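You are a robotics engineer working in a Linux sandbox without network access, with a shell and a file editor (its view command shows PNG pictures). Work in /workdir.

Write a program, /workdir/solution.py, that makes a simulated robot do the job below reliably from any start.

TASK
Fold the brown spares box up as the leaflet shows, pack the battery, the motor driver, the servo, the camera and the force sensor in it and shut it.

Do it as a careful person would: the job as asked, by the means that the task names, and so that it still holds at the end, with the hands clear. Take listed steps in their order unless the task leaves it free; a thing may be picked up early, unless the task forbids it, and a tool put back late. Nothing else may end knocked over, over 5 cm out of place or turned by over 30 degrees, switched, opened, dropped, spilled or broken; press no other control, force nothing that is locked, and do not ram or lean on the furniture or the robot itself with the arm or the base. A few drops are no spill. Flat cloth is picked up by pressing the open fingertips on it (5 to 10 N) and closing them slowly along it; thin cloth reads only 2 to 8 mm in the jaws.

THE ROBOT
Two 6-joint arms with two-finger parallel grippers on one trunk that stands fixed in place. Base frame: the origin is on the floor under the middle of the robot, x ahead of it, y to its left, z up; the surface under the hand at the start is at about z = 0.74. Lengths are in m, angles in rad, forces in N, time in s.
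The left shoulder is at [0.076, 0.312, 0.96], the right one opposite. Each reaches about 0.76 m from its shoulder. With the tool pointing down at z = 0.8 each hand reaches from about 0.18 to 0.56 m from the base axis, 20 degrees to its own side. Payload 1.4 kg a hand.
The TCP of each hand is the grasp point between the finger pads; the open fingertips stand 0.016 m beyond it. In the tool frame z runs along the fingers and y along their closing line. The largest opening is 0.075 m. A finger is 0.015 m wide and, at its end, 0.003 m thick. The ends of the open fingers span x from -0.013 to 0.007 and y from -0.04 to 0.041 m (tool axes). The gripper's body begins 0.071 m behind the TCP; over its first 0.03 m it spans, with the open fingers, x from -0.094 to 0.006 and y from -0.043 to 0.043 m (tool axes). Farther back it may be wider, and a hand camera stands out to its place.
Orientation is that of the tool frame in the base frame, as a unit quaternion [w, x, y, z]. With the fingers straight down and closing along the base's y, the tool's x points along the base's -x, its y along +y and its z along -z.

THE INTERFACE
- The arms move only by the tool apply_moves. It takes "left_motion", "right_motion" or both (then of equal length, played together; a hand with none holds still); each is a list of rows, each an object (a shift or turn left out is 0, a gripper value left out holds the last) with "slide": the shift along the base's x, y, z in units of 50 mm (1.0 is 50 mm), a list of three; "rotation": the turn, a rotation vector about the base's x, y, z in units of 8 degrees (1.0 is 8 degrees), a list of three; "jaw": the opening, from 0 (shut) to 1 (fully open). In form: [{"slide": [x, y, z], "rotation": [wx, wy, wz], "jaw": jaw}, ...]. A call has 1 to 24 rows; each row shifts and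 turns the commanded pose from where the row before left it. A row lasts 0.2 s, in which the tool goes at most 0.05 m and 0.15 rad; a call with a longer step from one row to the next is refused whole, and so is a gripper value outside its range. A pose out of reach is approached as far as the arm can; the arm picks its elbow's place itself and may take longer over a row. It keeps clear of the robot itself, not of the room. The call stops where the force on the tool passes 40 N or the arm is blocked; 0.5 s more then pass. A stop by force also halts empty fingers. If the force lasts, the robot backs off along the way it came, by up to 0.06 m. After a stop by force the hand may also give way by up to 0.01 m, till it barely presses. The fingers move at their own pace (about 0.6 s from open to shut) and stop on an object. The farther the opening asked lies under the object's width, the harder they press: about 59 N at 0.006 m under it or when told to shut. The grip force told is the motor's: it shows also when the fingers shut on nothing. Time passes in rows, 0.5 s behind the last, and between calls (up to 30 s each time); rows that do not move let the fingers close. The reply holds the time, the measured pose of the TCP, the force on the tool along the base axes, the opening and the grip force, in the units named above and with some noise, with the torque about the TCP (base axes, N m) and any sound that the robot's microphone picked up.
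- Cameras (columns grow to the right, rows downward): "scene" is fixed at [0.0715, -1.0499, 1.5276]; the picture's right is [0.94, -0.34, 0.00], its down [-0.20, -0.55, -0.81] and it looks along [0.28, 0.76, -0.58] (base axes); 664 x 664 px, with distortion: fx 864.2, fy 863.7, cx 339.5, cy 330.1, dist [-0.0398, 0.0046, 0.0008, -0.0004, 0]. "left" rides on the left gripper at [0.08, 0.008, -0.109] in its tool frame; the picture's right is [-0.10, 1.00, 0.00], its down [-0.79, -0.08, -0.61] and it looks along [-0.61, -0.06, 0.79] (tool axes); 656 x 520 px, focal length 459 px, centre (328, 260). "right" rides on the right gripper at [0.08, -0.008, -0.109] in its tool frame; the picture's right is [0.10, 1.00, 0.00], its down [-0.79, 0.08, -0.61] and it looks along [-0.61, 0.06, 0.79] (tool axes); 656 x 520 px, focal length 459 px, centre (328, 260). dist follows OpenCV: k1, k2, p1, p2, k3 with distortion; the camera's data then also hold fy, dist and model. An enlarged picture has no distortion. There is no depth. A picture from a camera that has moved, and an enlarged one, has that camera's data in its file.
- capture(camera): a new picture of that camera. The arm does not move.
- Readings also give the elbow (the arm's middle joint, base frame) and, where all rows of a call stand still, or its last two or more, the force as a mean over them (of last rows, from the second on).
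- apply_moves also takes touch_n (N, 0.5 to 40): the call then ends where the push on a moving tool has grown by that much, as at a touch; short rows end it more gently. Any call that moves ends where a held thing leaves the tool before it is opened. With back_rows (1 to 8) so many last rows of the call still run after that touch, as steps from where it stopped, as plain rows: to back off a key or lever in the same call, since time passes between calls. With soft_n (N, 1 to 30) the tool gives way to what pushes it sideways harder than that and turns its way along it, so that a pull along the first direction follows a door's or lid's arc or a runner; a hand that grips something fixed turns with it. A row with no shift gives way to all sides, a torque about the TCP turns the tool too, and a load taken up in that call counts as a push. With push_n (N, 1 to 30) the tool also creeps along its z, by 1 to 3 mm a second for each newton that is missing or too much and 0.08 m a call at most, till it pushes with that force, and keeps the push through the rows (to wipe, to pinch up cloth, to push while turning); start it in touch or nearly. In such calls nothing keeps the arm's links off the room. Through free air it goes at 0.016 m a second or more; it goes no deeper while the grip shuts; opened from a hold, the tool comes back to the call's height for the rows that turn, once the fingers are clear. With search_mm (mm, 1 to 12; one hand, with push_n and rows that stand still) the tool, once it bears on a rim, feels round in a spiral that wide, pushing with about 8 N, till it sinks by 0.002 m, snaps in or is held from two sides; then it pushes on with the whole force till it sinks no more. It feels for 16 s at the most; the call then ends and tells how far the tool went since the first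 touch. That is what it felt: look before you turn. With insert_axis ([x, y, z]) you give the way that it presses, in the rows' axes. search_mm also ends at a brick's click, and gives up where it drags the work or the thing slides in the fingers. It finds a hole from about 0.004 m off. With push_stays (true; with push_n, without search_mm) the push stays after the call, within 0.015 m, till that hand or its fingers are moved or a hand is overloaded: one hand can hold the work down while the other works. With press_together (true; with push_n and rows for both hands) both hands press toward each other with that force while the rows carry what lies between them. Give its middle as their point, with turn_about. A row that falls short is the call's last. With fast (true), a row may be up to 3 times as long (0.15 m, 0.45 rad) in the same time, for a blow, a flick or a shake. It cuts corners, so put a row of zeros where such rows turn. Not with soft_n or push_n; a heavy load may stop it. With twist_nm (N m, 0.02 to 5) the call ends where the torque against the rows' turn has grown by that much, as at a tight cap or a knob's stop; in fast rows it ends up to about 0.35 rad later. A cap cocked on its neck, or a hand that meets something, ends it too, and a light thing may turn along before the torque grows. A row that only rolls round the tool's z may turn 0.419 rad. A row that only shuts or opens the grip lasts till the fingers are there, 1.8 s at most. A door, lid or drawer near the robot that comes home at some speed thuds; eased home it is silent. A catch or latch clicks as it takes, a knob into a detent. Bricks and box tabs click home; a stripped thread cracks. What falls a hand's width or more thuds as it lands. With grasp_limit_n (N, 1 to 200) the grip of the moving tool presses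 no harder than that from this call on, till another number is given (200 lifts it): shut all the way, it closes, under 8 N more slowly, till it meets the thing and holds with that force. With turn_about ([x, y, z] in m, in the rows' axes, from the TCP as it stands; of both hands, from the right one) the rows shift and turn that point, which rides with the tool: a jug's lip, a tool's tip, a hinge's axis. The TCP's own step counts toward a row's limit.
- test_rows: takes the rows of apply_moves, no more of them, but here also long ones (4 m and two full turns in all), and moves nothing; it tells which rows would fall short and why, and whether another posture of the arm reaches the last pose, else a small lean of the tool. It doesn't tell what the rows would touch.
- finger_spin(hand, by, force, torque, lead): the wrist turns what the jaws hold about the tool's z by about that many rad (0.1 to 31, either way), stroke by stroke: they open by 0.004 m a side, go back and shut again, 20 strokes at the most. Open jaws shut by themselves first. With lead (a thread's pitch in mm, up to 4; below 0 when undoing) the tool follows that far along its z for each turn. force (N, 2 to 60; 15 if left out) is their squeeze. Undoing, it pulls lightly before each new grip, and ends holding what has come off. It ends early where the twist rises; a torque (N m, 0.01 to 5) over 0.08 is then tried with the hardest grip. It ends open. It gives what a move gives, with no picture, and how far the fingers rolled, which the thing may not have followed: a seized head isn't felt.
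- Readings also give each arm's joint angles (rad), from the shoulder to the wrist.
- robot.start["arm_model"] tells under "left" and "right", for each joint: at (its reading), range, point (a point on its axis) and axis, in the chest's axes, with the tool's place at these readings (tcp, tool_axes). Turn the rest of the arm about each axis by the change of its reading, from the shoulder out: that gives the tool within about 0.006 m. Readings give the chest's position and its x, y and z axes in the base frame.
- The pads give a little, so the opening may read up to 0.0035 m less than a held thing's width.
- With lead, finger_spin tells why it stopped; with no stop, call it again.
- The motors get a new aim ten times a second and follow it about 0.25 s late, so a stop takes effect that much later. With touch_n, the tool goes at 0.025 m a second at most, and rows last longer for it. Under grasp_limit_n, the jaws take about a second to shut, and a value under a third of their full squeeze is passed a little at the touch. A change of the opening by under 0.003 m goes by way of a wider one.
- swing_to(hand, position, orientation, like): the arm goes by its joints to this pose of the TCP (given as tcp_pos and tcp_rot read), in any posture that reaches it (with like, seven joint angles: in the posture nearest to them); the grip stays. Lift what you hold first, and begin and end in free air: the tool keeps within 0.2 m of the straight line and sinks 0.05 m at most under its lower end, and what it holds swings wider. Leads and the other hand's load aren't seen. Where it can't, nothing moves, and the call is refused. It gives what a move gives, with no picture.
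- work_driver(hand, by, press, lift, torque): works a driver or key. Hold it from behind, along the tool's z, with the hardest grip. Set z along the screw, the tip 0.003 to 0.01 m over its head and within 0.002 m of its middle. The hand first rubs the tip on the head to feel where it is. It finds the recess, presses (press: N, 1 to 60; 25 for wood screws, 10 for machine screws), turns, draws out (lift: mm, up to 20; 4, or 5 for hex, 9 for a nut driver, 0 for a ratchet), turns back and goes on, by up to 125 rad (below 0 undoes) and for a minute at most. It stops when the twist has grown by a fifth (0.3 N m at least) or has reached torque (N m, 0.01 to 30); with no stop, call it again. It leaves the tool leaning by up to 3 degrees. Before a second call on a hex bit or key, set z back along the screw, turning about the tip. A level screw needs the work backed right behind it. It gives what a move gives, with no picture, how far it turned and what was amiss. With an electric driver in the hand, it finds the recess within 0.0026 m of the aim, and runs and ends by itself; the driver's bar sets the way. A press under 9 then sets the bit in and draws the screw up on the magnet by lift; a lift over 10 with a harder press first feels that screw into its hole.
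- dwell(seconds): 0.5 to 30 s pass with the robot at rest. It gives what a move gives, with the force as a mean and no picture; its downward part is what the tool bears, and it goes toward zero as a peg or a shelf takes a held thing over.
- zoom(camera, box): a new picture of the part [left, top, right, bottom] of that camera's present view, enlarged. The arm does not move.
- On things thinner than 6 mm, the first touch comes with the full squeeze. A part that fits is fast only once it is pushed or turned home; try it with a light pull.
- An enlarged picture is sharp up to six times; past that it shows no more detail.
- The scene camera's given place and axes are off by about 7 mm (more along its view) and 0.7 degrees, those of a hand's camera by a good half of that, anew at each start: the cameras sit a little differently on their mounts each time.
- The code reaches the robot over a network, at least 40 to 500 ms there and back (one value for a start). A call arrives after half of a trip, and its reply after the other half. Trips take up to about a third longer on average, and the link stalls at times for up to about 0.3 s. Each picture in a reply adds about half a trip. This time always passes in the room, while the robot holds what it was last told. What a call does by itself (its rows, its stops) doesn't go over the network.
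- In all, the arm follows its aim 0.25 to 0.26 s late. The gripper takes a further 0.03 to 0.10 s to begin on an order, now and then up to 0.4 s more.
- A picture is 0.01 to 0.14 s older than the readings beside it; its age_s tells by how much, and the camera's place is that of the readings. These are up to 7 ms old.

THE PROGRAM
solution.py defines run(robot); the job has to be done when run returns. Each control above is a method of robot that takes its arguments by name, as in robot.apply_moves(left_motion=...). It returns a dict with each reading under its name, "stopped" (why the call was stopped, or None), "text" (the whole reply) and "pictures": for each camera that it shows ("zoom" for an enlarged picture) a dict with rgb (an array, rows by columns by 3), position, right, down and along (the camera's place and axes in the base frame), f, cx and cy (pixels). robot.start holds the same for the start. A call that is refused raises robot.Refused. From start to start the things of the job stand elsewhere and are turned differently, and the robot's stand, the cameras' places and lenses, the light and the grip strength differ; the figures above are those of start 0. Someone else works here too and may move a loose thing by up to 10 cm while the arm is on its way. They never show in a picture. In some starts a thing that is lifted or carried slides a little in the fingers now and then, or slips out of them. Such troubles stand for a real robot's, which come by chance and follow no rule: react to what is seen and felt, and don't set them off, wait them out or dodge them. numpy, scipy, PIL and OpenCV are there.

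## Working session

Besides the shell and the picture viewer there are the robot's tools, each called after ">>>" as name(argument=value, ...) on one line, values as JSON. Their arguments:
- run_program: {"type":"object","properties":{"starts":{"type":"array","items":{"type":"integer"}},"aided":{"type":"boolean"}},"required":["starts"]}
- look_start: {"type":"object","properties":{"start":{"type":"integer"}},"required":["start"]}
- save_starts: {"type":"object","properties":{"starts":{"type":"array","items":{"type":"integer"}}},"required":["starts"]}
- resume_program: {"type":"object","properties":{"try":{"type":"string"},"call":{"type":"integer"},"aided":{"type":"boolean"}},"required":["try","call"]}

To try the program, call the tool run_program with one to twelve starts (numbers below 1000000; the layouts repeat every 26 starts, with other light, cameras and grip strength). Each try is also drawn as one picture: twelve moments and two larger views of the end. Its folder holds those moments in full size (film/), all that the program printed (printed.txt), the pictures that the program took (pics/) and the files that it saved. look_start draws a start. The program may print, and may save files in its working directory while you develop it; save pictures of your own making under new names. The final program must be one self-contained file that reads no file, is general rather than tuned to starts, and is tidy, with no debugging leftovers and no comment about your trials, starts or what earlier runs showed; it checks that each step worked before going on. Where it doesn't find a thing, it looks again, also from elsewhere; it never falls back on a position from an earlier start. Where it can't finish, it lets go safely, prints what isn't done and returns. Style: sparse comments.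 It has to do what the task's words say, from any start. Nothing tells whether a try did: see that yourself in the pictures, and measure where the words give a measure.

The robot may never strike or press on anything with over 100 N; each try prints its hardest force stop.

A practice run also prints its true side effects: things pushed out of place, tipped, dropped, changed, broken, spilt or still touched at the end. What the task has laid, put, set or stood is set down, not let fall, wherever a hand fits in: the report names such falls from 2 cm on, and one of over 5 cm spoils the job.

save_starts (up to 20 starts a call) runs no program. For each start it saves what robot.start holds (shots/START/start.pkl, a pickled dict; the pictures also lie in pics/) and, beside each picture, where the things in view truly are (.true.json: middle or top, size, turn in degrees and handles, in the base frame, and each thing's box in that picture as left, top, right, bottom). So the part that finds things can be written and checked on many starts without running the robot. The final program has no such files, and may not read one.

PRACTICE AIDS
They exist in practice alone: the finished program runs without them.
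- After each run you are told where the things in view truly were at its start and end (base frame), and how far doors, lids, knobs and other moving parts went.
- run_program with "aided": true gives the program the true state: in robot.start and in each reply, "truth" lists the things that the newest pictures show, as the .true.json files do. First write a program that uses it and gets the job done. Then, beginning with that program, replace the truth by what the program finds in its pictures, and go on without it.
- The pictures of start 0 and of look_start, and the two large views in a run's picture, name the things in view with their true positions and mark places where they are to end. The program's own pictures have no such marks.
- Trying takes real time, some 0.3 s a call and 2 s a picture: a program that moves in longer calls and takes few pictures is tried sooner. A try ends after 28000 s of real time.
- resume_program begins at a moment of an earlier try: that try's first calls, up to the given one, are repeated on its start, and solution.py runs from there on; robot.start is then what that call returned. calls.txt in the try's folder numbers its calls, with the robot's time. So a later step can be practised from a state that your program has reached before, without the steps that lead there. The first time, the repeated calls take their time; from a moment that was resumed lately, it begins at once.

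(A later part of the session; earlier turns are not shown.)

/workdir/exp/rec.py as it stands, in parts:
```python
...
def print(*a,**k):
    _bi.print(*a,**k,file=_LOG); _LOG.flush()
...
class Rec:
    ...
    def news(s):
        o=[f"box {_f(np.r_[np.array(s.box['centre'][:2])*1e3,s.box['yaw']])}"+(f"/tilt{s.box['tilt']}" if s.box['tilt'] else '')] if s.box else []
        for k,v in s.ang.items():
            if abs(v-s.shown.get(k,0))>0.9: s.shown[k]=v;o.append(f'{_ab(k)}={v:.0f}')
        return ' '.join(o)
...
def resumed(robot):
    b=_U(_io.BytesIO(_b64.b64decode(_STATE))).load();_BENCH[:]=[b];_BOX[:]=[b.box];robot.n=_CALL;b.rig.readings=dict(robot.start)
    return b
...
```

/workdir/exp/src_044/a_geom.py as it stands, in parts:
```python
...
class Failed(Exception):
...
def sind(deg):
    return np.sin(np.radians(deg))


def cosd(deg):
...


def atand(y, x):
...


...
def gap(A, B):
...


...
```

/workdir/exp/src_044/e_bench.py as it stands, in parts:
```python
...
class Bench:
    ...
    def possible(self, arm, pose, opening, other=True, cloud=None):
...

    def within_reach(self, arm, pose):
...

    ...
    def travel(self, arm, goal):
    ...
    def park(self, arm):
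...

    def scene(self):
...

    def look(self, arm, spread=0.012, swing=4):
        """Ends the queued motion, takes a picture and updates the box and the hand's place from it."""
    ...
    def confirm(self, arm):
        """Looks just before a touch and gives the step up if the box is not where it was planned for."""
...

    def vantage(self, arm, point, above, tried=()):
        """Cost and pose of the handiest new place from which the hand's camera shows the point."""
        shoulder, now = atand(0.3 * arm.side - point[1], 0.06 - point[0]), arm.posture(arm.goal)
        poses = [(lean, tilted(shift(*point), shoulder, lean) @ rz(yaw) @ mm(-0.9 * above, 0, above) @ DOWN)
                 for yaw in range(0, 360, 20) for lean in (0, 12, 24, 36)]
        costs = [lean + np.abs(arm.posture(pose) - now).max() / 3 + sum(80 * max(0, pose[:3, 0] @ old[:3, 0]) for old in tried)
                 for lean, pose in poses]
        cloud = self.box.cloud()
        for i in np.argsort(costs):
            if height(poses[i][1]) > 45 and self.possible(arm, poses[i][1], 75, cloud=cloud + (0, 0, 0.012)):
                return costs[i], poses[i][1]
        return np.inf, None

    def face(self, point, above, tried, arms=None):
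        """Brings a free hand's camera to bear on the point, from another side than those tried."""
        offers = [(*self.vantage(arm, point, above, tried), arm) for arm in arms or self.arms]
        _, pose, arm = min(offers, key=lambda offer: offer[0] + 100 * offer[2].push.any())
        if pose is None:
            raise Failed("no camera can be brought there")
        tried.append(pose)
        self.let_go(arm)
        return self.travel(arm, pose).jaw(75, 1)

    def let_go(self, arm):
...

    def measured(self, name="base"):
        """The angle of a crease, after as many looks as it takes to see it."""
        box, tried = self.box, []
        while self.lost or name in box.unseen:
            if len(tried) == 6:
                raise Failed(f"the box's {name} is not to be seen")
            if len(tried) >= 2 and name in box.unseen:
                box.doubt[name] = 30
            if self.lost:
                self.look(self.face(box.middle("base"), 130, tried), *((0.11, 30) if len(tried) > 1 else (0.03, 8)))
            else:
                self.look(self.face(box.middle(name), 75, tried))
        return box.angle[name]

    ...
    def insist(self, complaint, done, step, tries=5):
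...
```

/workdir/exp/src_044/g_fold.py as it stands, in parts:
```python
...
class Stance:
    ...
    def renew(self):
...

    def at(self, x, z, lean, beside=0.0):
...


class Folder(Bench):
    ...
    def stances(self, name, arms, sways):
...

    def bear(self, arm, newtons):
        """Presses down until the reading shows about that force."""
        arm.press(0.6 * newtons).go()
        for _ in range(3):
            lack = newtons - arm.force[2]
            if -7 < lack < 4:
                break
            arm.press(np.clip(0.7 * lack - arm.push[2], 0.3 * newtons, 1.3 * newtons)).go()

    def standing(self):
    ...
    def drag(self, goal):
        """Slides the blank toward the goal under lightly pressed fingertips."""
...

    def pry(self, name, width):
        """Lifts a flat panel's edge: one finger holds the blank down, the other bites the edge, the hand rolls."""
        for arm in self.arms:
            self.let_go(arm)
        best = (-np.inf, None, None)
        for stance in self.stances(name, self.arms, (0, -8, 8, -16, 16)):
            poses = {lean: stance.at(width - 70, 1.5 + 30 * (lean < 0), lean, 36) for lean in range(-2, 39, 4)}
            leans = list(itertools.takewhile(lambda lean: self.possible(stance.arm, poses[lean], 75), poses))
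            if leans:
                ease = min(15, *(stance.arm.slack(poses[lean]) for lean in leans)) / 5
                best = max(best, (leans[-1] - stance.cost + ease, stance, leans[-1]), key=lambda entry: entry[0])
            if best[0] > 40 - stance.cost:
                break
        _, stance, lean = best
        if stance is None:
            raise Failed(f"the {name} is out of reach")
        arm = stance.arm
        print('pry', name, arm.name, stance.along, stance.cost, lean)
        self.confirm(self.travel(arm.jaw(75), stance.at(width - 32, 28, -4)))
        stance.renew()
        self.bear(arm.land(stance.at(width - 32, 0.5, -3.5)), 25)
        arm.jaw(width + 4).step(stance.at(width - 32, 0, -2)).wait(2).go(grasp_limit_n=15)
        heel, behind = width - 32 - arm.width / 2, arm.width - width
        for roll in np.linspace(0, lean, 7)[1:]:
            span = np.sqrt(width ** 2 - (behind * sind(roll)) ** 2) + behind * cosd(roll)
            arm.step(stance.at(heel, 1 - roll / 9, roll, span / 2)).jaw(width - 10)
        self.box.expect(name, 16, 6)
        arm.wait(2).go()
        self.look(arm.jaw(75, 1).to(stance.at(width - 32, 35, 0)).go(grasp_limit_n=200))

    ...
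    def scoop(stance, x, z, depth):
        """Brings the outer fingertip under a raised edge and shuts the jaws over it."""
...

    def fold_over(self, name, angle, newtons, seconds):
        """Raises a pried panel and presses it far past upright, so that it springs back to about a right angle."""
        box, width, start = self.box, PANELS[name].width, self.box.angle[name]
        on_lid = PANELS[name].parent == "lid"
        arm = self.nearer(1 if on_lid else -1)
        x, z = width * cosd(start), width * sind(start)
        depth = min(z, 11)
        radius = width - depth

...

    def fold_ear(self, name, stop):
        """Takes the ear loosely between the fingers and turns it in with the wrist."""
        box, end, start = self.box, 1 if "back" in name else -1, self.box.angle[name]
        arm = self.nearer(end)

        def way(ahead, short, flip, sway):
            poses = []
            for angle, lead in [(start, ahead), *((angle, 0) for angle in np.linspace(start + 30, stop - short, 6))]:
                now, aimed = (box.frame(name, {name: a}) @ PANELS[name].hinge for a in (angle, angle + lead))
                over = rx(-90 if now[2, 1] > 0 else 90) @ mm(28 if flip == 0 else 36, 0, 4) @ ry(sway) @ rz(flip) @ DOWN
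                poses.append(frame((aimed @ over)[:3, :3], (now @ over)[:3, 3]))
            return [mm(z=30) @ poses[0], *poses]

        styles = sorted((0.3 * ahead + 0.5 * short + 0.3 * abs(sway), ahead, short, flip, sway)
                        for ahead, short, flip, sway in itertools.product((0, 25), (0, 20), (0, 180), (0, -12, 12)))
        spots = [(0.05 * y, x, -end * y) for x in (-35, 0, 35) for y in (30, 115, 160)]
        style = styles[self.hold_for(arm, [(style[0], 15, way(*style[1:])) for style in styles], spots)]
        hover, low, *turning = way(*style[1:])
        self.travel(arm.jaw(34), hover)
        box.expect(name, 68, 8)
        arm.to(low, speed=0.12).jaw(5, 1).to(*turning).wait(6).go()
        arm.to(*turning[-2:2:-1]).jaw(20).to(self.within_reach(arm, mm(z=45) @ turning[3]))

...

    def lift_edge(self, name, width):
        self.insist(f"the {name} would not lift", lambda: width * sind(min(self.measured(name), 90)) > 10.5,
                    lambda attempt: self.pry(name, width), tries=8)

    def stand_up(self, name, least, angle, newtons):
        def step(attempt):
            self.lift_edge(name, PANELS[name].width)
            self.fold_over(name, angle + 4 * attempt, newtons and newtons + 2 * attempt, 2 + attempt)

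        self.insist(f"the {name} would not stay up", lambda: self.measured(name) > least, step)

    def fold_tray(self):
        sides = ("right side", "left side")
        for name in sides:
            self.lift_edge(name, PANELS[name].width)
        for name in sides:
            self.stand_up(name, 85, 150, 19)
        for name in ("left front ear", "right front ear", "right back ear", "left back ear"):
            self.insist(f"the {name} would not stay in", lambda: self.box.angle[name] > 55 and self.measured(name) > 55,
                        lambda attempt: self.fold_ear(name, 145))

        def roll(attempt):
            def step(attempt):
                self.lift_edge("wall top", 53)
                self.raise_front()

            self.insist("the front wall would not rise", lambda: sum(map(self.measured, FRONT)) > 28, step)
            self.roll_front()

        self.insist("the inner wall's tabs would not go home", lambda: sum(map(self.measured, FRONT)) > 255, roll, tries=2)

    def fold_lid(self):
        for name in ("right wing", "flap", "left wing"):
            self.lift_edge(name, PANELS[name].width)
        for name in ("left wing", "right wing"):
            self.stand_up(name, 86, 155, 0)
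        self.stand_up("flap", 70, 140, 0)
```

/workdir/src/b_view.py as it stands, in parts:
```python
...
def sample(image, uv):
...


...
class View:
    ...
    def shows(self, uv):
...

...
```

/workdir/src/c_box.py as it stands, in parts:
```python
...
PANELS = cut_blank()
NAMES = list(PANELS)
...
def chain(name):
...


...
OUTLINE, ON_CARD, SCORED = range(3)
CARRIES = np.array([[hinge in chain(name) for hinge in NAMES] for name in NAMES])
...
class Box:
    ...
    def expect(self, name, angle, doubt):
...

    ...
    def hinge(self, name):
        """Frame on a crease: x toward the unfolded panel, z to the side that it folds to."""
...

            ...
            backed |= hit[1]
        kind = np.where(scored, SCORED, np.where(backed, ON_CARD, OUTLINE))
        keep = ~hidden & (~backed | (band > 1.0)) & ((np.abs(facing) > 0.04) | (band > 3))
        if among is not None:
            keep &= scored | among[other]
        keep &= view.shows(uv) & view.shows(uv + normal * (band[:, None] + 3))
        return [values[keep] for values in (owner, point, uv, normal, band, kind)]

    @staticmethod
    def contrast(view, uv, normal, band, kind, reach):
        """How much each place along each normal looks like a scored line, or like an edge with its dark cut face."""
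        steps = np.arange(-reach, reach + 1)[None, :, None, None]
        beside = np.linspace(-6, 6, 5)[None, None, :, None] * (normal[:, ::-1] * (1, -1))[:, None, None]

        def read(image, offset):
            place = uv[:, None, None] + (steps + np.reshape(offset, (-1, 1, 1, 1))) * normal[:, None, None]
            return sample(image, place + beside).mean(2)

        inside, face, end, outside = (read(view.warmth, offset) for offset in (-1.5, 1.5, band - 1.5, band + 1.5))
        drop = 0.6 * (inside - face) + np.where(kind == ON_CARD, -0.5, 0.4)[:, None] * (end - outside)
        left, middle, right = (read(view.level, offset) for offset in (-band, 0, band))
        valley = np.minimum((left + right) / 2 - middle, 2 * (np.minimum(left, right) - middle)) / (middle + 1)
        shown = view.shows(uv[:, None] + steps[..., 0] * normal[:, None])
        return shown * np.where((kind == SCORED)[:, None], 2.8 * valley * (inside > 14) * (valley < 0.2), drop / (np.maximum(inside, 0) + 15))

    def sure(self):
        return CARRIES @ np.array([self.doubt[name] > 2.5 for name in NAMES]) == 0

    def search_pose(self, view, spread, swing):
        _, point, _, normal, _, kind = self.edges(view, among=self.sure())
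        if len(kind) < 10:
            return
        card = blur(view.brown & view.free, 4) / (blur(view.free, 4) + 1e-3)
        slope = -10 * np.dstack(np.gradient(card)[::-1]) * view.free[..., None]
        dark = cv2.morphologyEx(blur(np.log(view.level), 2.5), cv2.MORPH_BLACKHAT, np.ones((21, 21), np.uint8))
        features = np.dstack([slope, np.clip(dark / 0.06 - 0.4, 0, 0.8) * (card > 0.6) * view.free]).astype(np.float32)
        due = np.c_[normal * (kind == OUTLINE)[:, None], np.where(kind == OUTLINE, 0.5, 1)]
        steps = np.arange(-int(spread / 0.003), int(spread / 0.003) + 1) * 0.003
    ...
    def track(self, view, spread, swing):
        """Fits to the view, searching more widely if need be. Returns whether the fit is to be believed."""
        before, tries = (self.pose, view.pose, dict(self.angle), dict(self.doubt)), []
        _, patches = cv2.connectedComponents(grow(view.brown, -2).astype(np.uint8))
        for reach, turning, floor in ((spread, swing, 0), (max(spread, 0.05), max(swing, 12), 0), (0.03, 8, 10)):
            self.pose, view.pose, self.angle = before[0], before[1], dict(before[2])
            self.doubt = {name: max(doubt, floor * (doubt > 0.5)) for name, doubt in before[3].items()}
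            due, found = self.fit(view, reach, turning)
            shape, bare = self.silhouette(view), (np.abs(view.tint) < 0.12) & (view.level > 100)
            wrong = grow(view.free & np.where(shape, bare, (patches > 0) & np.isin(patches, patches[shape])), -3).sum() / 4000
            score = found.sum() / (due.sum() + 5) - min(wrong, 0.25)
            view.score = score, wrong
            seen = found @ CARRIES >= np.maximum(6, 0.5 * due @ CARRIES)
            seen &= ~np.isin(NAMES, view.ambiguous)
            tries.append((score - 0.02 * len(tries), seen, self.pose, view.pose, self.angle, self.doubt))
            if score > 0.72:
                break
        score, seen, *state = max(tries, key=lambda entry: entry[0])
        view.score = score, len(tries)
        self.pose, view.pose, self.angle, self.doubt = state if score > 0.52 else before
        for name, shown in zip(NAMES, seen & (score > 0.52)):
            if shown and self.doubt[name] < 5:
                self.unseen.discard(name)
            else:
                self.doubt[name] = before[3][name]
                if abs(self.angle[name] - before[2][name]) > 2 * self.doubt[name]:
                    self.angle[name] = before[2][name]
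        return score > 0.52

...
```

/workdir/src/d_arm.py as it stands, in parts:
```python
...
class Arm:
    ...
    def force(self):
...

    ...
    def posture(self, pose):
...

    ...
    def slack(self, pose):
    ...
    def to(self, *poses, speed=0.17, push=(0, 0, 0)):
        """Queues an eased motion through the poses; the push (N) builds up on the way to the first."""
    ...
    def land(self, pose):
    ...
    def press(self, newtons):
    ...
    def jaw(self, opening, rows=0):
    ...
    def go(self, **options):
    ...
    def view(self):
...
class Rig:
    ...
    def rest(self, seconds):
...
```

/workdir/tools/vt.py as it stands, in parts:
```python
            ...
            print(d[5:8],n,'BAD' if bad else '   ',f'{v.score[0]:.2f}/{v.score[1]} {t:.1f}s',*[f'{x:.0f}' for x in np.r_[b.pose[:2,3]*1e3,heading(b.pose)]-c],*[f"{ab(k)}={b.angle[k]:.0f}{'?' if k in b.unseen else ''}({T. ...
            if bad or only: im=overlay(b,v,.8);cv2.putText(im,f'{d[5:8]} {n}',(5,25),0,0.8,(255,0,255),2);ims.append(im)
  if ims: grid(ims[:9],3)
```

View /workdir/v/a.png

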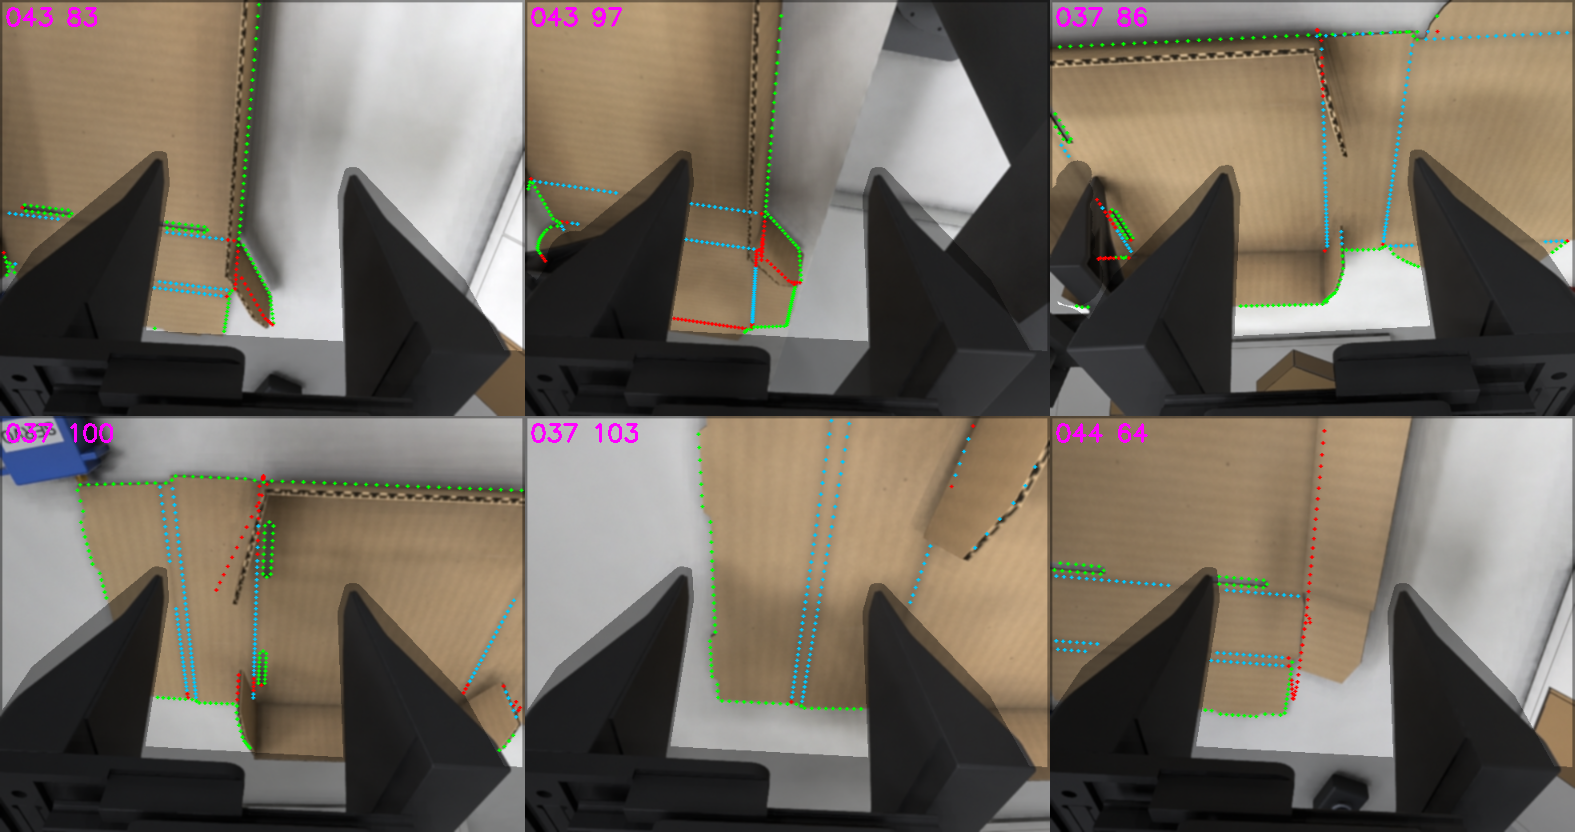

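```bash
cd /workdir && python3 - <<'E'
s=open('src/c_box.py').read()
a=s.index('    @staticmethod\n    def contrast'); b=s.index('    def sure(self')
s=s[:a]+'''    @staticmethod
    def contrast(view, uv, normal, band, kind, reach):
        """How much each place along each normal looks like a scored line, or like an edge with its fluted cut face."""
        steps = np.arange(-reach, reach + 1)[None, :, None, None]
        beside = np.linspace(-7.5, 7.5, 6)[None, None, :, None] * (normal[:, ::-1] * (1, -1))[:, None, None]

        def read(image, *offsets):
            places = (uv[:, None, None] + (steps + np.reshape(offset, (-1, 1, 1, 1))) * normal[:, None, None] for offset in offsets)
            return np.array([sample(image, place + beside) for place in places])

        inside, face, end, outside = read(view.warmth, -1.5, 1.5, band - 1.5, band + 1.5).mean(3)
        drop = 0.6 * (inside - face) + np.where(kind == ON_CARD, -0.5, 0.4)[:, None] * (end - outside)
        lines = read(view.level, -3, 0.3 * band, 0.7 * band, band + 3)
        flutes = np.tensordot((-0.5, 0.5, 0.5, -0.5), lines.std(3) / (lines.mean(3) + 20), 1)
        wide = np.clip(band[:, None] / 3 - 1, 0, 1)
        edge = np.minimum(drop / (np.maximum(inside, 0) + 15) + wide * flutes, 1.03 - wide + 3 * flutes)
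        left, middle, right = read(view.level, -band, 0, band).mean(3)
        valley = np.minimum((left + right) / 2 - middle, 2 * (np.minimum(left, right) - middle)) / (middle + 1)
        shown = view.shows(uv[:, None] + steps[..., 0] * normal[:, None])
        return shown * np.where((kind == SCORED)[:, None], 2.8 * valley * (inside > 14) * (valley < 0.2), edge)

'''+s[b:]
s=s.replace('''            seen = found @ CARRIES >= np.maximum(6, 0.5 * due @ CARRIES)
            seen &= ~np.isin(NAMES, view.ambiguous)
            tries.append((score - 0.02 * len(tries), seen, self.pose''','''            seen = found @ CARRIES >= np.maximum(6, 0.5 * due @ CARRIES)
            tries.append((score - 0.02 * len(tries), seen, view.ambiguous, self.pose''')
s=s.replace('score, seen, *state = max','score, seen, ambiguous, *state = max')
a=s.index('            if shown and self.doubt[name] < 5:'); b=s.index('        return score > 0.52')
s=s[:a]+'''            if not shown:
                self.angle[name] = before[2][name]
            if shown and self.doubt[name] < 5 and name not in ambiguous:
                self.unseen.discard(name)
            else:
                self.doubt[name] = before[3][name]
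'''+s[b:]
open('src/c_box.py','w').write(s)
E
sed -i 's/overlay(b,v,.8)/overlay(b,v,.6)/; s/grid(ims\[:9\],3)/grid(ims[:8],4)/' tools/vt.py; ./py tools/vt.py 044 043 037 034 035| grep -E "BAD|\?|/[23]"
```

```text
044 18     0.59/3 0.4s 6 -3 -1
044 31     0.77/3 0.5s -0 -8 -1
044 63 BAD 0.28/3 2.1s 22 -10 7 rs=85?(46) rfe=-15?(1) rbe=-15?(1)
044 65     0.91/1 0.7s -1 -7 -2 rs=53?(46) rfe=-36?(1) rbe=-15?(1)
044 71     0.85/1 0.7s -2 -8 -1 rs=44(46) rfe=-15?(1) rbe=-0(1)
044 73     0.95/1 0.7s 1 -10 -1 rs=44(46) rfe=1?(1) rbe=-15?(1)
044 75     0.91/1 0.7s -3 -7 -1 rs=43?(46) rfe=1(1) rbe=3(1)
044 81     0.83/1 0.7s -2 -8 -1 rs=47(49) rfe=-15?(1) rbe=-2(1)
044 83     0.94/1 0.8s -0 -10 -2 rs=47(49) rfe=1(1) rbe=-15?(1)
044 85     0.91/1 0.7s -4 -7 -1 rs=45?(49) rfe=1(1) rbe=-15?(1)
044 91     0.77/1 0.8s -3 -8 -2 rs=48(50) rfe=-15?(1) rbe=-15?(1)
044 93     0.93/1 0.7s -2 -8 -1 rs=47(50) rfe=1(0) rbe=-15?(1)
044 96     0.93/1 0.3s -5 -8 -2 rbe=51?(1)
044 104     0.79/1 0.7s -3 -8 -1 rs=79(80) rfe=-15?(-1) rbe=-1(-1)
044 39     0.88/1 0.3s 5 7 2 rs=7?(9)
044 47     0.85/2 0.7s 6 7 2 rs=26(28)
044 64     0.93/1 0.6s 1 7 2 rs=19?(24) rfe=2(0) rbe=-15?(1)
044 66 BAD 0.77/1 0.7s 4 9 1 rs=37?(24) rfe=-9(0) rbe=-40(1)
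044 71     0.94/1 0.6s 1 7 2 rs=19?(24) rfe=2(0) rbe=-15?(1)
044 73 BAD 0.80/1 0.7s 3 9 1 rs=37?(24) rfe=-9?(0) rbe=-41(1)
044 78     0.94/1 0.7s 1 7 2 rs=19?(24) rfe=2(0) rbe=-15?(1)
044 80     0.88/1 0.7s 5 9 2 rs=83?(24) rfe=-15?(0) rbe=-15?(1)
044 86     0.94/1 0.6s 1 7 2 rs=19?(24) rfe=2(0) rbe=-15?(1)
044 88     0.88/1 0.8s 5 9 2 rs=83?(24) rfe=-15?(0) rbe=-15?(1)
044 94     0.93/1 0.6s 1 7 2 rs=20?(24) rfe=1(0) rbe=-15?(1)
044 96 BAD 0.75/1 0.8s 4 9 1 rs=36?(24) rfe=-7(0) rbe=-38(1)
043 83     0.95/1 0.7s 6 7 2 rs=91(92) rfe=-30(-31) rbe=-15?(-31) ls=78?(80)
043 97     0.84/1 0.8s 7 9 2 rbe=-15?(-31) ls=94(95) lfe=-15?(-41) lbe=-41(-41)
037 78     0.89/1 0.4s 2 4 2 rbe=75(76) ls=78?(80)
037 103     0.94/1 0.2s 3 5 2 lfe=65?(76)
037 122 BAD 0.94/1 0.3s 3 6 2 wt=11(20) iw=8(-1)
034 105 BAD 0.87/1 0.3s 6 8 2 rfe=75(75) rbe=73(58)
034 109 BAD 0.85/3 2.3s 5 6 2 rbe=73(58) lfe=-1(-1)
035 118 BAD 0.86/1 0.3s 2 6 2 wt=11(21) iw=12(2)
```

```bash
cd /workdir && python3 - <<'E'
s=open('src/c_box.py').read()
s=s.replace('''self.doubt[name] < 5 and name not in ambiguous:''','''self.doubt[name] < 5 and not set(chain(name)[-1 - ("ear" in name):]) & set(ambiguous):''')
open('src/c_box.py','w').write(s)

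s=open('src/e_bench.py').read()
s=s.replace('''    def vantage(self, arm, point, above, tried=()):
        """Cost and pose of the handiest new place from which the hand's camera shows the point."""''','''    def vantage(self, arm, point, above, tried, across):
        """Cost and pose of the handiest new place from which the hand's camera shows the point, not looking across."""''')
s=s.replace('''        costs = [lean + np.abs(arm.posture(pose) - now).max() / 3 + sum(80 * max(0, pose[:3, 0] @ old[:3, 0]) for old in tried)
                 for lean, pose in poses]''','''        costs = [lean + np.abs(arm.posture(pose) - now).max() / 3 + 60 * abs(pose[:3, 0] @ across)
                 + sum(80 * max(0, pose[:3, 0] @ old[:3, 0]) ** 3 for old in tried) for lean, pose in poses]''')
s=s.replace('''def face(self, point, above, tried, arms=None):''','''def face(self, point, above, tried, arms=None, across=(0, 0, 0)):''')
s=s.replace('''self.vantage(arm, point, above, tried), arm)''','''self.vantage(arm, point, above, tried, across), arm)''')
s=s.replace('''                self.look(self.face(box.middle(name), 75, tried))''','''                self.look(self.face(box.middle(name), 75, tried, across=box.hinge(name)[:3, 0] * ("ear" not in name)))''')
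open('src/e_bench.py','w').write(s)

s=open('src/g_fold.py').read()
a=s.index('    def pry(self'); b=s.index("        self.confirm(self.travel(arm.jaw(75), stance.at(width - 32, 28, -4)))")
s=s[:a]+'''    def solo(self, name, approach, leaning, leans, opening):
        """For work with one hand: the stance that gets farthest through the leans, and the last lean that it reaches."""
        for arm in self.arms:
            self.let_go(arm)
        best = (-np.inf, None, None)
        for stance in self.stances(name, self.arms, (0, -8, 8, -16, 16)):
            arm = stance.arm
            if best[0] < leans[-1] + 3 - stance.cost and all(self.possible(arm, stance.at(*place), opening) for place in approach):
                reached = list(itertools.takewhile(lambda lean: self.possible(arm, stance.at(*leaning(lean)), opening), leans))
                if reached:
                    ease = min(15, *(arm.slack(stance.at(*place)) for place in (*approach, leaning(reached[-1])))) / 5
                    best = max(best, (reached[-1] - stance.cost + ease, stance, reached[-1]), key=lambda entry: entry[0])
        _, stance, lean = best
        if stance is None:
            raise Failed(f"the {name} is out of reach")
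        print('solo', name, stance.arm.name, stance.along, stance.cost, lean)
        self.confirm(self.travel(stance.arm.jaw(75), stance.at(*approach[0])))
        stance.renew()
        return stance.arm, stance, lean

    def pry(self, name, width):
        """Lifts a flat panel's edge: one finger holds the blank down, the other bites the edge, the hand rolls."""
        arm, stance, lean = self.solo(name, [(width - 32, 28, -4)], lambda lean: (width - 70, 1.5, lean, 36), range(2, 39, 4), 75)
'''+s[b:]
s=s.replace('''        self.confirm(self.travel(arm.jaw(75), stance.at(width - 32, 28, -4)))
        stance.renew()
''','')
a=s.index('    def fold_over(self'); b=s.index('    def fold_ear(self')
s=s[:a]+'''    def bend(self, name):
        """Shuts the jaws on a pried panel so that it stands between them, and folds it over with the wrist."""
        box, width = self.box, PANELS[name].width

        def edge():
            return width * cosd(box.angle[name]) + 7 * (box.angle[name] > 35), width * sind(box.angle[name])

        def holding(angle, radius=width - 18):
            return radius * cosd(angle), radius * sind(angle), angle - 90

        x, z = edge()
        arm, stance, lean = self.solo(name, [(x + 5, z + 20, -8, -37), (x + 5, 0, -8, -22)], lambda lean: holding(90 + lean), range(5, 36, 5), 40)
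        x, z = edge()
        depth = min(z, 18)
        rising = [stance.at((width - depth / sind(a) / 2) * cosd(a), width * sind(a) - depth, 0) for a in (45, 60, 75) if a > box.angle[name]]
        over = [stance.at(*holding(90 + lean * share, width - depth)) for share in (0, 0.5, 1)]
        box.expect(name, 55, 10)
        arm.jaw(45).to(stance.at(x + 5, z + 12, -8, -22))
        self.scoop(stance, x, z, depth).to(*rising, over[0], speed=0.06, push=(0, 0, -3)).go()
        arm.to(*over[1:], speed=0.06, push=arm.push).go()
        arm.to(over[0], stance.at(*holding(75, width - depth)), push=arm.push).jaw(75, 1)
        self.look(arm.to(self.within_reach(arm, stance.at(0, width + 35, 0))), 0.025, 6)

    def crease(self, name, angle, seconds):
        """Pins the blank with one finger, draws the other over the standing panel and leans on it with that one."""
        box, width = self.box, PANELS[name].width
        heel = min(4 - width, width * cosd(min(box.angle[name], 80)) - 70)
        most = np.degrees(np.arctan2((width - 10) * sind(135), (width - 10) * cosd(135) - heel))
        arm, stance, lean = self.solo(name, [(heel + 4, width + 16, 6, 37.5)], lambda lean: (heel, 1.5, lean, 37 - lean / 2),
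                                      np.linspace(12, min(most, 36), 7), 70)

        def astride(opening, roll):
            arm.jaw(opening).step(stance.at(heel, 1.5, roll, opening / 2))

        def pressing(a, radius=-heel * sind(lean) / sind(45 + lean)):
            x, z = radius * cosd(a) - heel, radius * sind(a)
            return np.hypot(x, z), atand(z, x)

        self.bear(arm.to(stance.at(heel + 4, 20, 6, 37.5)).land(stance.at(heel, 1.5, 6, 37.5)), 24)
        box.expect(name, 0.55 * angle, 10)
        for ear in (panel.name for panel in PANELS.values() if panel.parent == name):
            box.expect(ear, -10, 10)
        for opening, roll in zip(np.linspace(70, pressing(135)[0], 9), np.arange(12, 60, 5)):
            astride(opening, min(roll, lean))
        arm.go()
        for a in np.linspace(135, angle, 4)[1:]:
            astride(pressing(angle)[0], pressing(a)[1])
        arm.go()
        self.rig.rest(seconds)
        print('held', self.rig.robot.news(), heel, lean)
        for opening in np.linspace(arm.opening, 75, 5):
            astride(opening, lean - 5)
        self.look(arm.go().to(self.within_reach(arm, stance.at(-10, width + 35, 0))), 0.025, 6)

'''+s[b:]
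a=s.index('    def stand_up(self'); b=s.index('        for name in ("left front ear", "right front ear", "right back ear"')
s=s[:a]+'''    def stand_up(self, name, least, angle):
        def raised(attempt):
            self.lift_edge(name, PANELS[name].width)
            self.bend(name)

        self.insist(f"the {name} would not rise", lambda: self.measured(name) > 42, raised)
        self.insist(f"the {name} would not stay up", lambda: self.measured(name) > least,
                    lambda attempt: self.crease(name, angle + 3 * attempt, 2 + attempt))

    def fold_tray(self):
        for name in ("right side", "left side"):
            self.stand_up(name, 85, 152)
'''+s[b:]
a=s.index('    def fold_lid(self')
s=s[:a]+'''    def fold_lid(self):
        for name in ("left wing", "right wing"):
            self.stand_up(name, 85, 152)
        self.stand_up("flap", 70, 140)


'''
open('src/g_fold.py','w').write(s)
E
cat tools/dry.py; cat > exp/f5.py <<'E'
def run(robot):
    b=resumed(robot);b.look(b.left)
    b.fold_tray()
    for a in b.arms: b.let_go(a);b.park(a).go()
    b.scene()
E
./mk f5 044_start7 54
```

```text
# kinematic dry run
from dev import *
import time
class Fake:
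    Refused=KeyError
    def __init__(s,n=7):
        s.start=shot(n)[0]; s.s={k:v for k,v in s.start.items() if k!='pictures'}; s.s['text']='t:'; s.s['stopped']=None; s.t=0
        for h in('left','right'): s.s[h+'_ft_force']=[0,0,22]
    def apply_moves(s,**k):
        for h in('left','right'):
            for r in k.get(h+'_motion',[]):
                w=list(s.s[h+'_tcp_rot']);q=(Rot.from_rotvec(np.radians(8)*np.array(r['rotation']))*Rot.from_quat(w[1:]+w[:1])).as_quat()
                s.s[h+'_tcp_rot']=[q[3],*q[:3]];s.s[h+'_tcp_pos']=np.array(s.s[h+'_tcp_pos'])+0.05*np.array(r['slide']);s.s[h+'_grip_width']=r['jaw']*.075
        s.t+=.8+.2*max(len(k.get(h+'_motion',[])) for h in('left','right'))
        return dict(s.s)
    def dwell(s,seconds): s.t+=seconds;return dict(s.s)
def fakelook(s,arm,*a):
    s.rig.play();s.box.unseen.clear();s.lost=False
Bench.look=fakelook
_take=Arm.take;WORST=[]
def take(s,n):
    m=min(s.slack(p) for p,_,_ in s.rows[:n])
    if m<-1: WORST.append(round(m));print('   LIMIT',s.name,round(m),[f.name for f in __import__('traceback').extract_stack()[-6:-2]])
    return _take(s,n)
Arm.take=take
def make(cls,x,y,yaw,seed=0):
    b=cls(Fake());b.box=Box(on_table(x,y,yaw));rng=np.random.default_rng(seed)
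    for a in b.arms:
        a.errors=rng.normal(size=len(SPREAD))*SPREAD*0.6*(seed>0);a.restart();b.park(a).go()
    return b
if __name__=='__main__':
    b=make(Folder,*map(float,sys.argv[1:4]));t=time.time()
    _r=Folder.roll_front
    def r(s):
        _r(s)
        for n in FRONT+('left front ear','right front ear'): s.box.angle[n]=90
    Folder.roll_front=r
    b.fold_tray();b.fold_lid();print('sim',b.rig.robot.t,'cpu',time.time()-t)
```

```bash
cd /workdir && ./py tools/dry.py 0.385 0.03 0
```

```text
solo right side left 50 3.0 38
solo right side left 50 3.0 35
solo right side left 0 0.0 36.0Traceback (most recent call last):
  File "/workdir/tools/dry.py", line 38, in <module>
    b.fold_tray();b.fold_lid();print('sim',b.rig.robot.t,'cpu',time.time()-t)
    ~~~~~~~~~~~^^
  File "<string>", line 1275, in fold_tray
  File "<string>", line 1270, in stand_up
  File "<string>", line 946, in insist
  File "<string>", line 1271, in <lambda>
  File "<string>", line 1178, in crease
AttributeError: 'Fake' object has no attribute 'news'
```

```bash
cd /workdir && sed -i 's/    def dwell(s,seconds)/    def news(s): return ""\n    def dwell(s,seconds)/' tools/dry.py && ./py tools/dry.py 0.385 0.03 0
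```

```text
solo right side left 50 3.0 38
solo right side left 50 3.0 35
solo right side left 0 0.0 36.0
held  -44.0 36.0
solo right side left 0 0.0 36.0
held  -61.66488747198734 36.0
solo left side left 0 0.0 38
solo left side left 0 2.0 35
solo left side left 0 2.0 36.0
held  -44.00000000000001 36.0
solo left side left 0 4.0 36.0
held  -61.66488747198734 36.0
hold 4 249 0.039 7.5 False
hold 6 250 0.039 0.0 True
hold 8 188 0.045 0.0 False
hold 6 189 0.040 7.5 False
solo wall top right -16 0.96 38
hold 12 141 0.045 1.5 False
hold 12 142 0.045 1.5 True
solo left wing left 0 0.0 38
solo left wing left 0 0.0 35
solo left wing left 0 0.0 36.0
held  -47.22901547686347 36.0
solo left wing left 0 0.0 26.508985139008217
held  -63.10616734662286 26.508985139008217
solo right wing left 0 0.0 38
solo right wing left 0 0.0 35
solo right wing left 0 0.0 36.0
held  -47.22901547686347 36.0
solo right wing left 0 0.0 26.50898513900821
held  -63.10616734662286 26.50898513900821
solo flap left 0 0.0 38
solo flap left 0 0.0 35
solo flap left 0 0.0 36.0
held  -47.17165783322835 36.0
sim 434.9999999999999 cpu 11.723833799362183
```

>>> resume_program(try="044_start7", call=54, aided=true)

```text
start 7: the program ran to its end; ended at 200 s after 56 calls; force stops 0; side effects: none; picture: runs/045_start7/film.png
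truly, at the start (base frame, m): brown spares box middle [0.429, -0.003, 0.741], turned 4.0 degrees; battery middle [0.605, 0.455, 0.749], turned 95.0 degrees; brown spares box inside top [0.428, -0.001, 0.743], turned 4.0 degrees; motor driver middle [0.534, 0.351, 0.749], turned -92.0 degrees; servo middle [0.293, -0.195, 0.75], turned -96.0 degrees; camera middle [0.519, -0.249, 0.75], turned -110.0 degrees; force sensor middle [0.336, 0.433, 0.749], turned -4.0 degrees; brown spares box left lid wing middle [0.309, 0.209, 0.741], turned to 0.0 degrees (shut 90.0, open 0.0); brown spares box lid middle [0.415, 0.213, 0.741], turned to 0.0 degrees (shut 90.0, open 0.0); brown spares box left back ear middle [0.306, 0.099, 0.741], turned to 0.0 degrees (shut 90.0, open 0.0); brown spares box lid flap middle [0.408, 0.313, 0.741], turned to 0.0 degrees (shut 90.0, open 0.0); brown spares box back wall middle [0.421, 0.107, 0.741], turned to -0.0 degrees (shut 90.0, open 0.0); brown spares box right lid wing middle [0.52, 0.223, 0.741], turned to 0.0 degrees (shut 90.0, open 0.0); brown spares box left side middle [0.313, -0.011, 0.741], turned to 0.0 degrees (shut 90.0, open 0.0); brown spares box right back ear middle [0.537, 0.114, 0.741], turned to 0.0 degrees (shut 90.0, open 0.0); top tool chest drawer middle [0.611, -0.7, 0.872], slid to 0.0 (shut 0.0, open 0.375)
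truly, at the end (base frame, m): brown spares box middle [0.289, 0.047, 0.741], turned -5.0 degrees; battery middle [0.605, 0.455, 0.749], turned 95.0 degrees; brown spares box inside top [0.289, 0.049, 0.743], turned -5.0 degrees; motor driver middle [0.534, 0.351, 0.749], turned -92.0 degrees; servo middle [0.293, -0.195, 0.75], turned -96.0 degrees; camera middle [0.519, -0.249, 0.75], turned -110.0 degrees; force sensor middle [0.336, 0.433, 0.749], turned -4.0 degrees; brown spares box right side middle [0.382, 0.039, 0.766], turned to 85.7 degrees (shut 90.0, open 0.0); brown spares box right front ear middle [0.374, -0.073, 0.765], turned to -3.7 degrees (shut 90.0, open 0.0); brown spares box front wall middle [0.279, -0.063, 0.742], turned to 0.1 degrees (shut 90.0, open 0.0); brown spares box back wall middle [0.299, 0.158, 0.742], turned to 0.0 degrees (shut 90.0, open 0.0); brown spares box wall top middle [0.277, -0.09, 0.742], turned to -0.1 degrees (shut 90.0, open 0.0); brown spares box inner wall middle [0.275, -0.117, 0.742], turned to -0.1 degrees (shut 90.0, open 0.0); brown spares box left side middle [0.175, 0.057, 0.75], turned to 21.0 degrees (shut 90.0, open 0.0); brown spares box right lid wing middle [0.414, 0.257, 0.742], turned to 0.1 degrees (shut 90.0, open 0.0); brown spares box left front ear middle [0.166, -0.055, 0.75], turned to -0.2 degrees (shut 90.0, open 0.0)
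truly, parts that move: brown spares box left lid wing turns from 90 (shut) to 0 (open) degrees: 0 at the start, 0 to 0.4 on the way, 0.4 at the end; brown spares box lid turns from 90 (shut) to 0 (open) degrees: 0 at the start, -0.4 to 0 on the way, -0 at the end; brown spares box left back ear turns from 90 (shut) to 0 (open) degrees: 0 at the start, 0 to 0.3 on the way, 0.1 at the end; brown spares box lid flap turns from 90 (shut) to 0 (open) degrees: 0 at the start, 0 to 0 on the way, 0 at the end; brown spares box back wall turns from 90 (shut) to 0 (open) degrees: -0 at the start, -0.1 to 0.4 on the way, 0 at the end; brown spares box right lid wing turns from 90 (shut) to 0 (open) degrees: 0 at the start, 0 to 0.1 on the way, 0.1 at the end; brown spares box left side turns from 90 (shut) to 0 (open) degrees: 0 at the start, 0 to 21.3 on the way, 21 at the end; brown spares box right back ear turns from 90 (shut) to 0 (open) degrees: 0 at the start, -18.2 to 1.5 on the way, -4.1 at the end
```

```bash
cd /workdir; ./lg 045
```

```text
#54 t91 | box 375,25,0 ls=21 rs=28
  #55 fit 153/155 box 380,31,2.2 cam 0,-0,-2,10,1,-0 ls=20~1(21)
solo right side left 0 4.0 35
#56 t94 l 103,0,48 d 1,-1,1 F -5,5,-0 w75.2 | box 375,25,0 rbe=1
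  #57 fit 230/264 box 380,31,2.2 cam -0,-0,-0,8,-3,0
#58 t99 l 91,-0,31 d 0,-2,-0 F 5,-1,6 w2.0 | box 378,27,0 rs=90
#59 t100 l 74,-0,26 d 1,-4,1 F 2,-3,3 w2.0 | box 379,21,0 rs=126
#60 t104 l 91,-0,84 d 1,-1,-0 F 4,-1,1 w75.0 | box 350,34,0 rs=64
  #61 fit 156/257 box 372,39,2.2 cam 0,-0,-1,6,-2,0 rs=85~1(64)
  #61 fit 200/219 box 354,40,2.3 cam -0,-0,-1,11,-1,0 rs=62~1(64)
solo right side left 0 0.0 36.0
#62 t107 l 85,-0,69 d -1,-1,-0 F -2,1,0 w75.0 | box 350,34,0
  #63 fit 184/197 box 354,40,2.1 cam 0,-0,-1,11,1,0
#64 t110 l 81,-0,7 d -5,-1,-4 F 1,-1,22 w74.6 | box 350,34,0
#65 t113 l 58,-0,13 d 0,1,-2 F -3,1,19 w34.3 | box 351,34,0 rs=130 rbe=-1 rfe=-1
#66 t115 l 55,-0,10 d 5,0,-1 F 3,-2,13 w26.2 | box 351,34,0 rs=135
held box 351,34,0 rbe=-2 rfe=-2 -47.549118786947886 36.0
#68 t119 l 76,-0,22 d 3,0,-1 F 1,0,15 w73.7 | box 350,34,0 rs=77 rbe=-1 rfe=-1
#69 t121 l 81,-0,84 d 0,1,2 F -4,4,0 w74.6 | box 341,36,-1
  #70 fit 205/211 box 346,42,1.6 cam 0,-0,-1,6,-0,-0 rs=76~1(77) rfe=-1~1(-1) rbe=-10~10(-1)
solo right side left 0 0.0 36.0
#71 t124 l 74,-0,69 d -2,-1,-1 F 3,-3,0 w74.6 | box 341,36,-1
  #72 fit 190/193 box 345,41,1.3 cam 0,-0,-2,7,2,0 rbe=-10~10(-1)
#73 t127 l 70,-0,7 d -5,0,-5 F 1,-0,18 w74.3 | box 341,36,-1
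#74 t128 l 70,-0,7 d -7,2,-6 F 2,-0,23 w74.2 | box 341,36,-1
#75 t131 l 50,0,15 d -4,3,-3 F -2,0,23 w41.8 | box 342,36,-1 rs=135
#76 t132 l 47,0,10 d 5,1,-2 F 1,1,14 w31.1 | box 341,36,-1 rs=139 rbe=-8 rfe=-8
held box 341,36,-1 rbe=-11 rfe=-11 -58.324452691776195 36.0
#78 t138 l 65,-0,22 d 3,2,-2 F 2,-0,17 w73.4 | box 341,36,-1 rs=82 rbe=1 rfe=1
#79 t140 l 81,-0,84 d -0,-0,1 F -4,4,-1 w74.7 | box 330,38,-1
  #80 fit 203/211 box 334,44,0.6 cam -0,-0,-1,6,-1,0 rs=81~1(82) rfe=-0~1(1) rbe=-10~10(1)
solo right side left 0 0.0 36.0
#81 t142 l 71,-0,69 d -3,-0,0 F 2,-1,-1 w74.7 | box 330,38,-1
  #82 fit 191/196 box 334,43,0.4 cam 0,-0,-2,7,2,0 rbe=-10~10(1)
#83 t146 l 67,0,7 d -4,-0,-3 F 3,-2,18 w74.2 | box 330,38,-1
#84 t147 l 67,0,7 d -5,2,-5 F 2,-2,22 w74.1 | box 330,38,-1
#85 t149 l 48,-0,16 d -4,4,-4 F -3,-1,24 w43.5 | box 331,38,-1 rs=134 rbe=-0 rfe=-0
#86 t150 l 44,-0,10 d 7,1,-0 F 2,1,14 w31.1 | box 331,38,-1 rs=140 rbe=-7 rfe=-7
held box 331,38,-1 rs=143 rbe=-16 rfe=-15 -61.66488747198734 36.0
#88 t156 l 62,-0,22 d 4,2,-2 F 2,1,17 w73.9 | box 329,38,-2 rs=85 rbe=-0 rfe=0
#89 t158 l 81,-0,84 d -0,0,1 F -5,4,0 w75.0 | box 318,41,-2
  #90 fit 202/211 box 322,46,-0.3 cam -0,-0,-1,6,-2,-0 rs=83~1(85) rfe=-1~1(0) rbe=-10~10(-0)
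solo right side left 0 0.0 36.0
#91 t161 l 71,-0,69 d -1,-0,-0 F 3,-3,-1 w75.0 | box 318,41,-2
  #92 fit 191/195 box 322,45,-0.6 cam 0,-0,-2,7,2,0 rbe=-10~10(-0)
#93 t164 l 67,-0,7 d -5,0,-4 F 3,-3,19 w74.4 | box 318,41,-2
#94 t166 l 67,-0,7 d -7,2,-5 F 4,-3,22 w74.3 | box 318,41,-2
#95 t168 l 48,-0,16 d -3,3,-3 F -3,-1,23 w43.7 | box 319,41,-2 rs=135 rbe=-2 rfe=-2
#96 t169 l 43,-0,9 d 9,1,-0 F 1,0,14 w30.4 | box 319,41,-2 rs=141 rbe=-8 rfe=-8
held box 319,41,-2 rs=143 rbe=-16 rfe=-16 -61.66488747198734 36.0
#98 t176 l 62,-0,22 d 2,1,-2 F 1,-0,17 w74.0 | box 314,41,-3 rs=85 rbe=-2 rfe=-2
#99 t178 l 81,-0,84 d -0,-0,-0 F -4,3,-1 w74.6 | box 305,43,-3
  #100 fit 188/194 box 309,48,-1.4 cam 0,-0,-1,5,-2,-0 rs=84~1(85) rfe=-3~1(-2) rbe=-10~10(-2)
solo right side left 0 0.0 36.0
#101 t181 l 71,-0,69 d -2,0,-2 F 4,-4,-1 w74.6 | box 305,43,-3
  #102 fit 185/188 box 308,47,-1.6 cam 0,-0,-2,6,4,0 rbe=-10~10(-2)
#103 t184 l 67,-0,7 d -4,1,-3 F 3,-4,17 w74.6 | box 305,43,-3
#104 t186 l 67,-0,7 d -5,2,-5 F 1,-1,22 w74.5 | box 305,43,-3
#105 t188 l 48,0,16 d -4,4,-3 F -3,-2,25 w43.9 | box 305,43,-3 rs=135
#106 t189 l 43,0,8 d 11,1,0 F 2,-1,16 w28.4 | box 305,43,-3 rs=141 rbe=-9 rfe=-9
held box 305,43,-3 rs=144 rbe=-18 rfe=-18 -61.66488747198734 36.0
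#108 t197 l 62,0,22 d 2,3,-2 F 2,-2,16 w73.9 | box 297,45,-4 rs=86 rbe=-4 rfe=-4
#109 t199 l 81,-0,84 d 1,-1,2 F -4,3,0 w74.9 | box 289,47,-5
  #110 fit 175/182 box 293,52,-3.0 cam -0,-0,-1,5,-2,-0 rs=84~1(86) rfe=6~1(-4) rbe=-10~10(-4)
Traceback (most recent call last):
  File "solution.py", line 1373, in run
    try: _run(R)
         ~~~~^^^
  File "solution.py", line 1298, in run
    b.fold_tray()
    ~~~~~~~~~~~^^
  File "solution.py", line 1275, in fold_tray
    self.stand_up(name, 85, 152)
    ~~~~~~~~~~~~~^^^^^^^^^^^^^^^
  File "solution.py", line 1270, in stand_up
    self.insist(f"the {name} would not stay up", lambda: self.measured(name) > least,
    ~~~~~~~~~~~^^^^^^^^^^^^^^^^^^^^^^^^^^^^^^^^^^^^^^^^^^^^^^^^^^^^^^^^^^^^^^^^^^^^^^
  File "solution.py", line 950, in insist
    raise Failed(complaint)
<run_path>.Failed: the right side would not stay up
```

```bash
cd /workdir && python3 - <<'E'
s=open('src/g_fold.py').read()
s=s.replace('''        arm.press(0.6 * newtons).go()
        for _ in range(3):
            lack = newtons - arm.force[2]
            if -7 < lack < 4:
                break
            arm.press(np.clip(0.7 * lack - arm.push[2], 0.3 * newtons, 1.3 * newtons)).go()
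''','''        (arm if arm.push.any() else arm.press(0.6 * newtons)).go()
        for _ in range(4):
            lack = newtons - arm.force[2]
            if -7 < lack < 4:
                break
            more = np.clip(0.7 * lack - arm.push[2], 0.3 * newtons, 1.5 * newtons) / -arm.push[2]
            arm.to(arm.goal, speed=0.05, push=more * arm.push).go()
''')
s=s.replace('''        arm.to(over[0], stance.at(*holding(75, width - depth)), push=arm.push).jaw(75, 1)
        self.look(arm.to(self.within_reach(arm, stance.at(0, width + 35, 0))), 0.025, 6)''','''        arm.to(over[0], stance.at(*holding(75, width - depth)), push=arm.push).jaw(4, 1).jaw(8, 1).jaw(12, 1).jaw(75, 2)
        self.look(arm.to(self.within_reach(arm, stance.at(8, width + 35, 0))), 0.025, 6)''')
a=s.index('        def pressing(a, radius'); b=s.index('    def fold_ear(self')
s=s[:a]+'''        radius, last = -heel * sind(np.array([lean, 45])) / sind(45 + lean)
        self.bear(arm.to(stance.at(heel + 4, 20, 6, 37.5)).land(stance.at(heel, 1.5, 6, 37.5)), 22)
        box.expect(name, 0.56 * angle, 10)
        for ear in ears:
            box.expect(ear, -8, 8)
        for opening, roll in zip(np.linspace(70, last, 9), np.arange(12, 60, 5)):
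            astride(opening, min(roll, lean))
        push, x, z = arm.go().push, radius * cosd(angle), radius * sind(angle)
        arm.to(stance.at(x, z + 1.5, np.degrees(np.arcsin(z / last)), -last / 2), speed=0.04, push=push - 4 * stance.hinge[:3, 0])
        self.bear(arm, 28 if ears else 20)
        print('borne', self.rig.robot.news())
        self.rig.rest(seconds)
        print('held', self.rig.robot.news(), heel, lean)
        arm.to(stance.at(heel, 1.5, lean, last / 2), speed=0.06, push=0.6 * push)
        for opening, roll in zip(np.linspace(last, 90, 6)[1:], np.linspace(lean, 4, 5)):
            astride(min(opening, 75), roll)
        self.look(arm.to(stance.at(heel + 8, 15, 2, 37.5), self.within_reach(arm, stance.at(0, width + 35, 0))), 0.025, 6)

'''+s[b:]
s=s.replace('''        box, width = self.box, PANELS[name].width
        heel =''','''        box, width, ears = self.box, PANELS[name].width, [ear for ear in NAMES if PANELS[ear].parent == name]
        heel =''')
s=s.replace('''    def lift_edge(self''','''    def settle(self):
        def placed():
            self.measured()
            off = gap(self.box.pose, self.site)
            return abs(off[0]) < 0.028 and abs(off[1]) < 0.035 and abs(off[5]) < 0.15

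        self.insist("the blank would not slide into place", placed, lambda attempt: self.drag(self.site), tries=8)

    def lift_edge(self''')
s=s.replace('''            self.lift_edge(name, PANELS[name].width)
            self.bend(name)
''','''            self.settle()
            self.lift_edge(name, PANELS[name].width)
            self.bend(name)
''')
s=s.replace('self.stand_up(name, 85, 152)\n        for','self.stand_up(name, 84.5, 152)\n        self.settle()\n        for')
open('src/g_fold.py','w').write(s)
E
sed -i 's/b.look(b.left)/b.look(b.left);b.site=on_table(0.385,0.03,0)/' exp/f5.py; sed -i 's/b.box=Box(on_table(x,y,yaw));/b.box=Box(on_table(x,y,yaw));b.site=b.box.pose;/' tools/dry.py;  ./py tools/dry.py 0.385 0.03 0 | grep -v solo; ./mk f5 044_start7 54
```

```text
borne 
held  -44.0 36.0
borne 
held  -44.00000000000001 36.0
hold 4 244 0.039 7.5 False
hold 6 245 0.039 0.0 True
hold 8 186 0.045 0.0 False
hold 6 187 0.040 7.5 False
hold 12 142 0.045 1.5 False
hold 12 143 0.045 1.5 True
borne 
held  -47.22901547686347 36.0
borne 
held  -47.22901547686347 36.0
borne 
held  -47.17165783322835 36.0
sim 368.3999999999999 cpu 8.903948545455933
```

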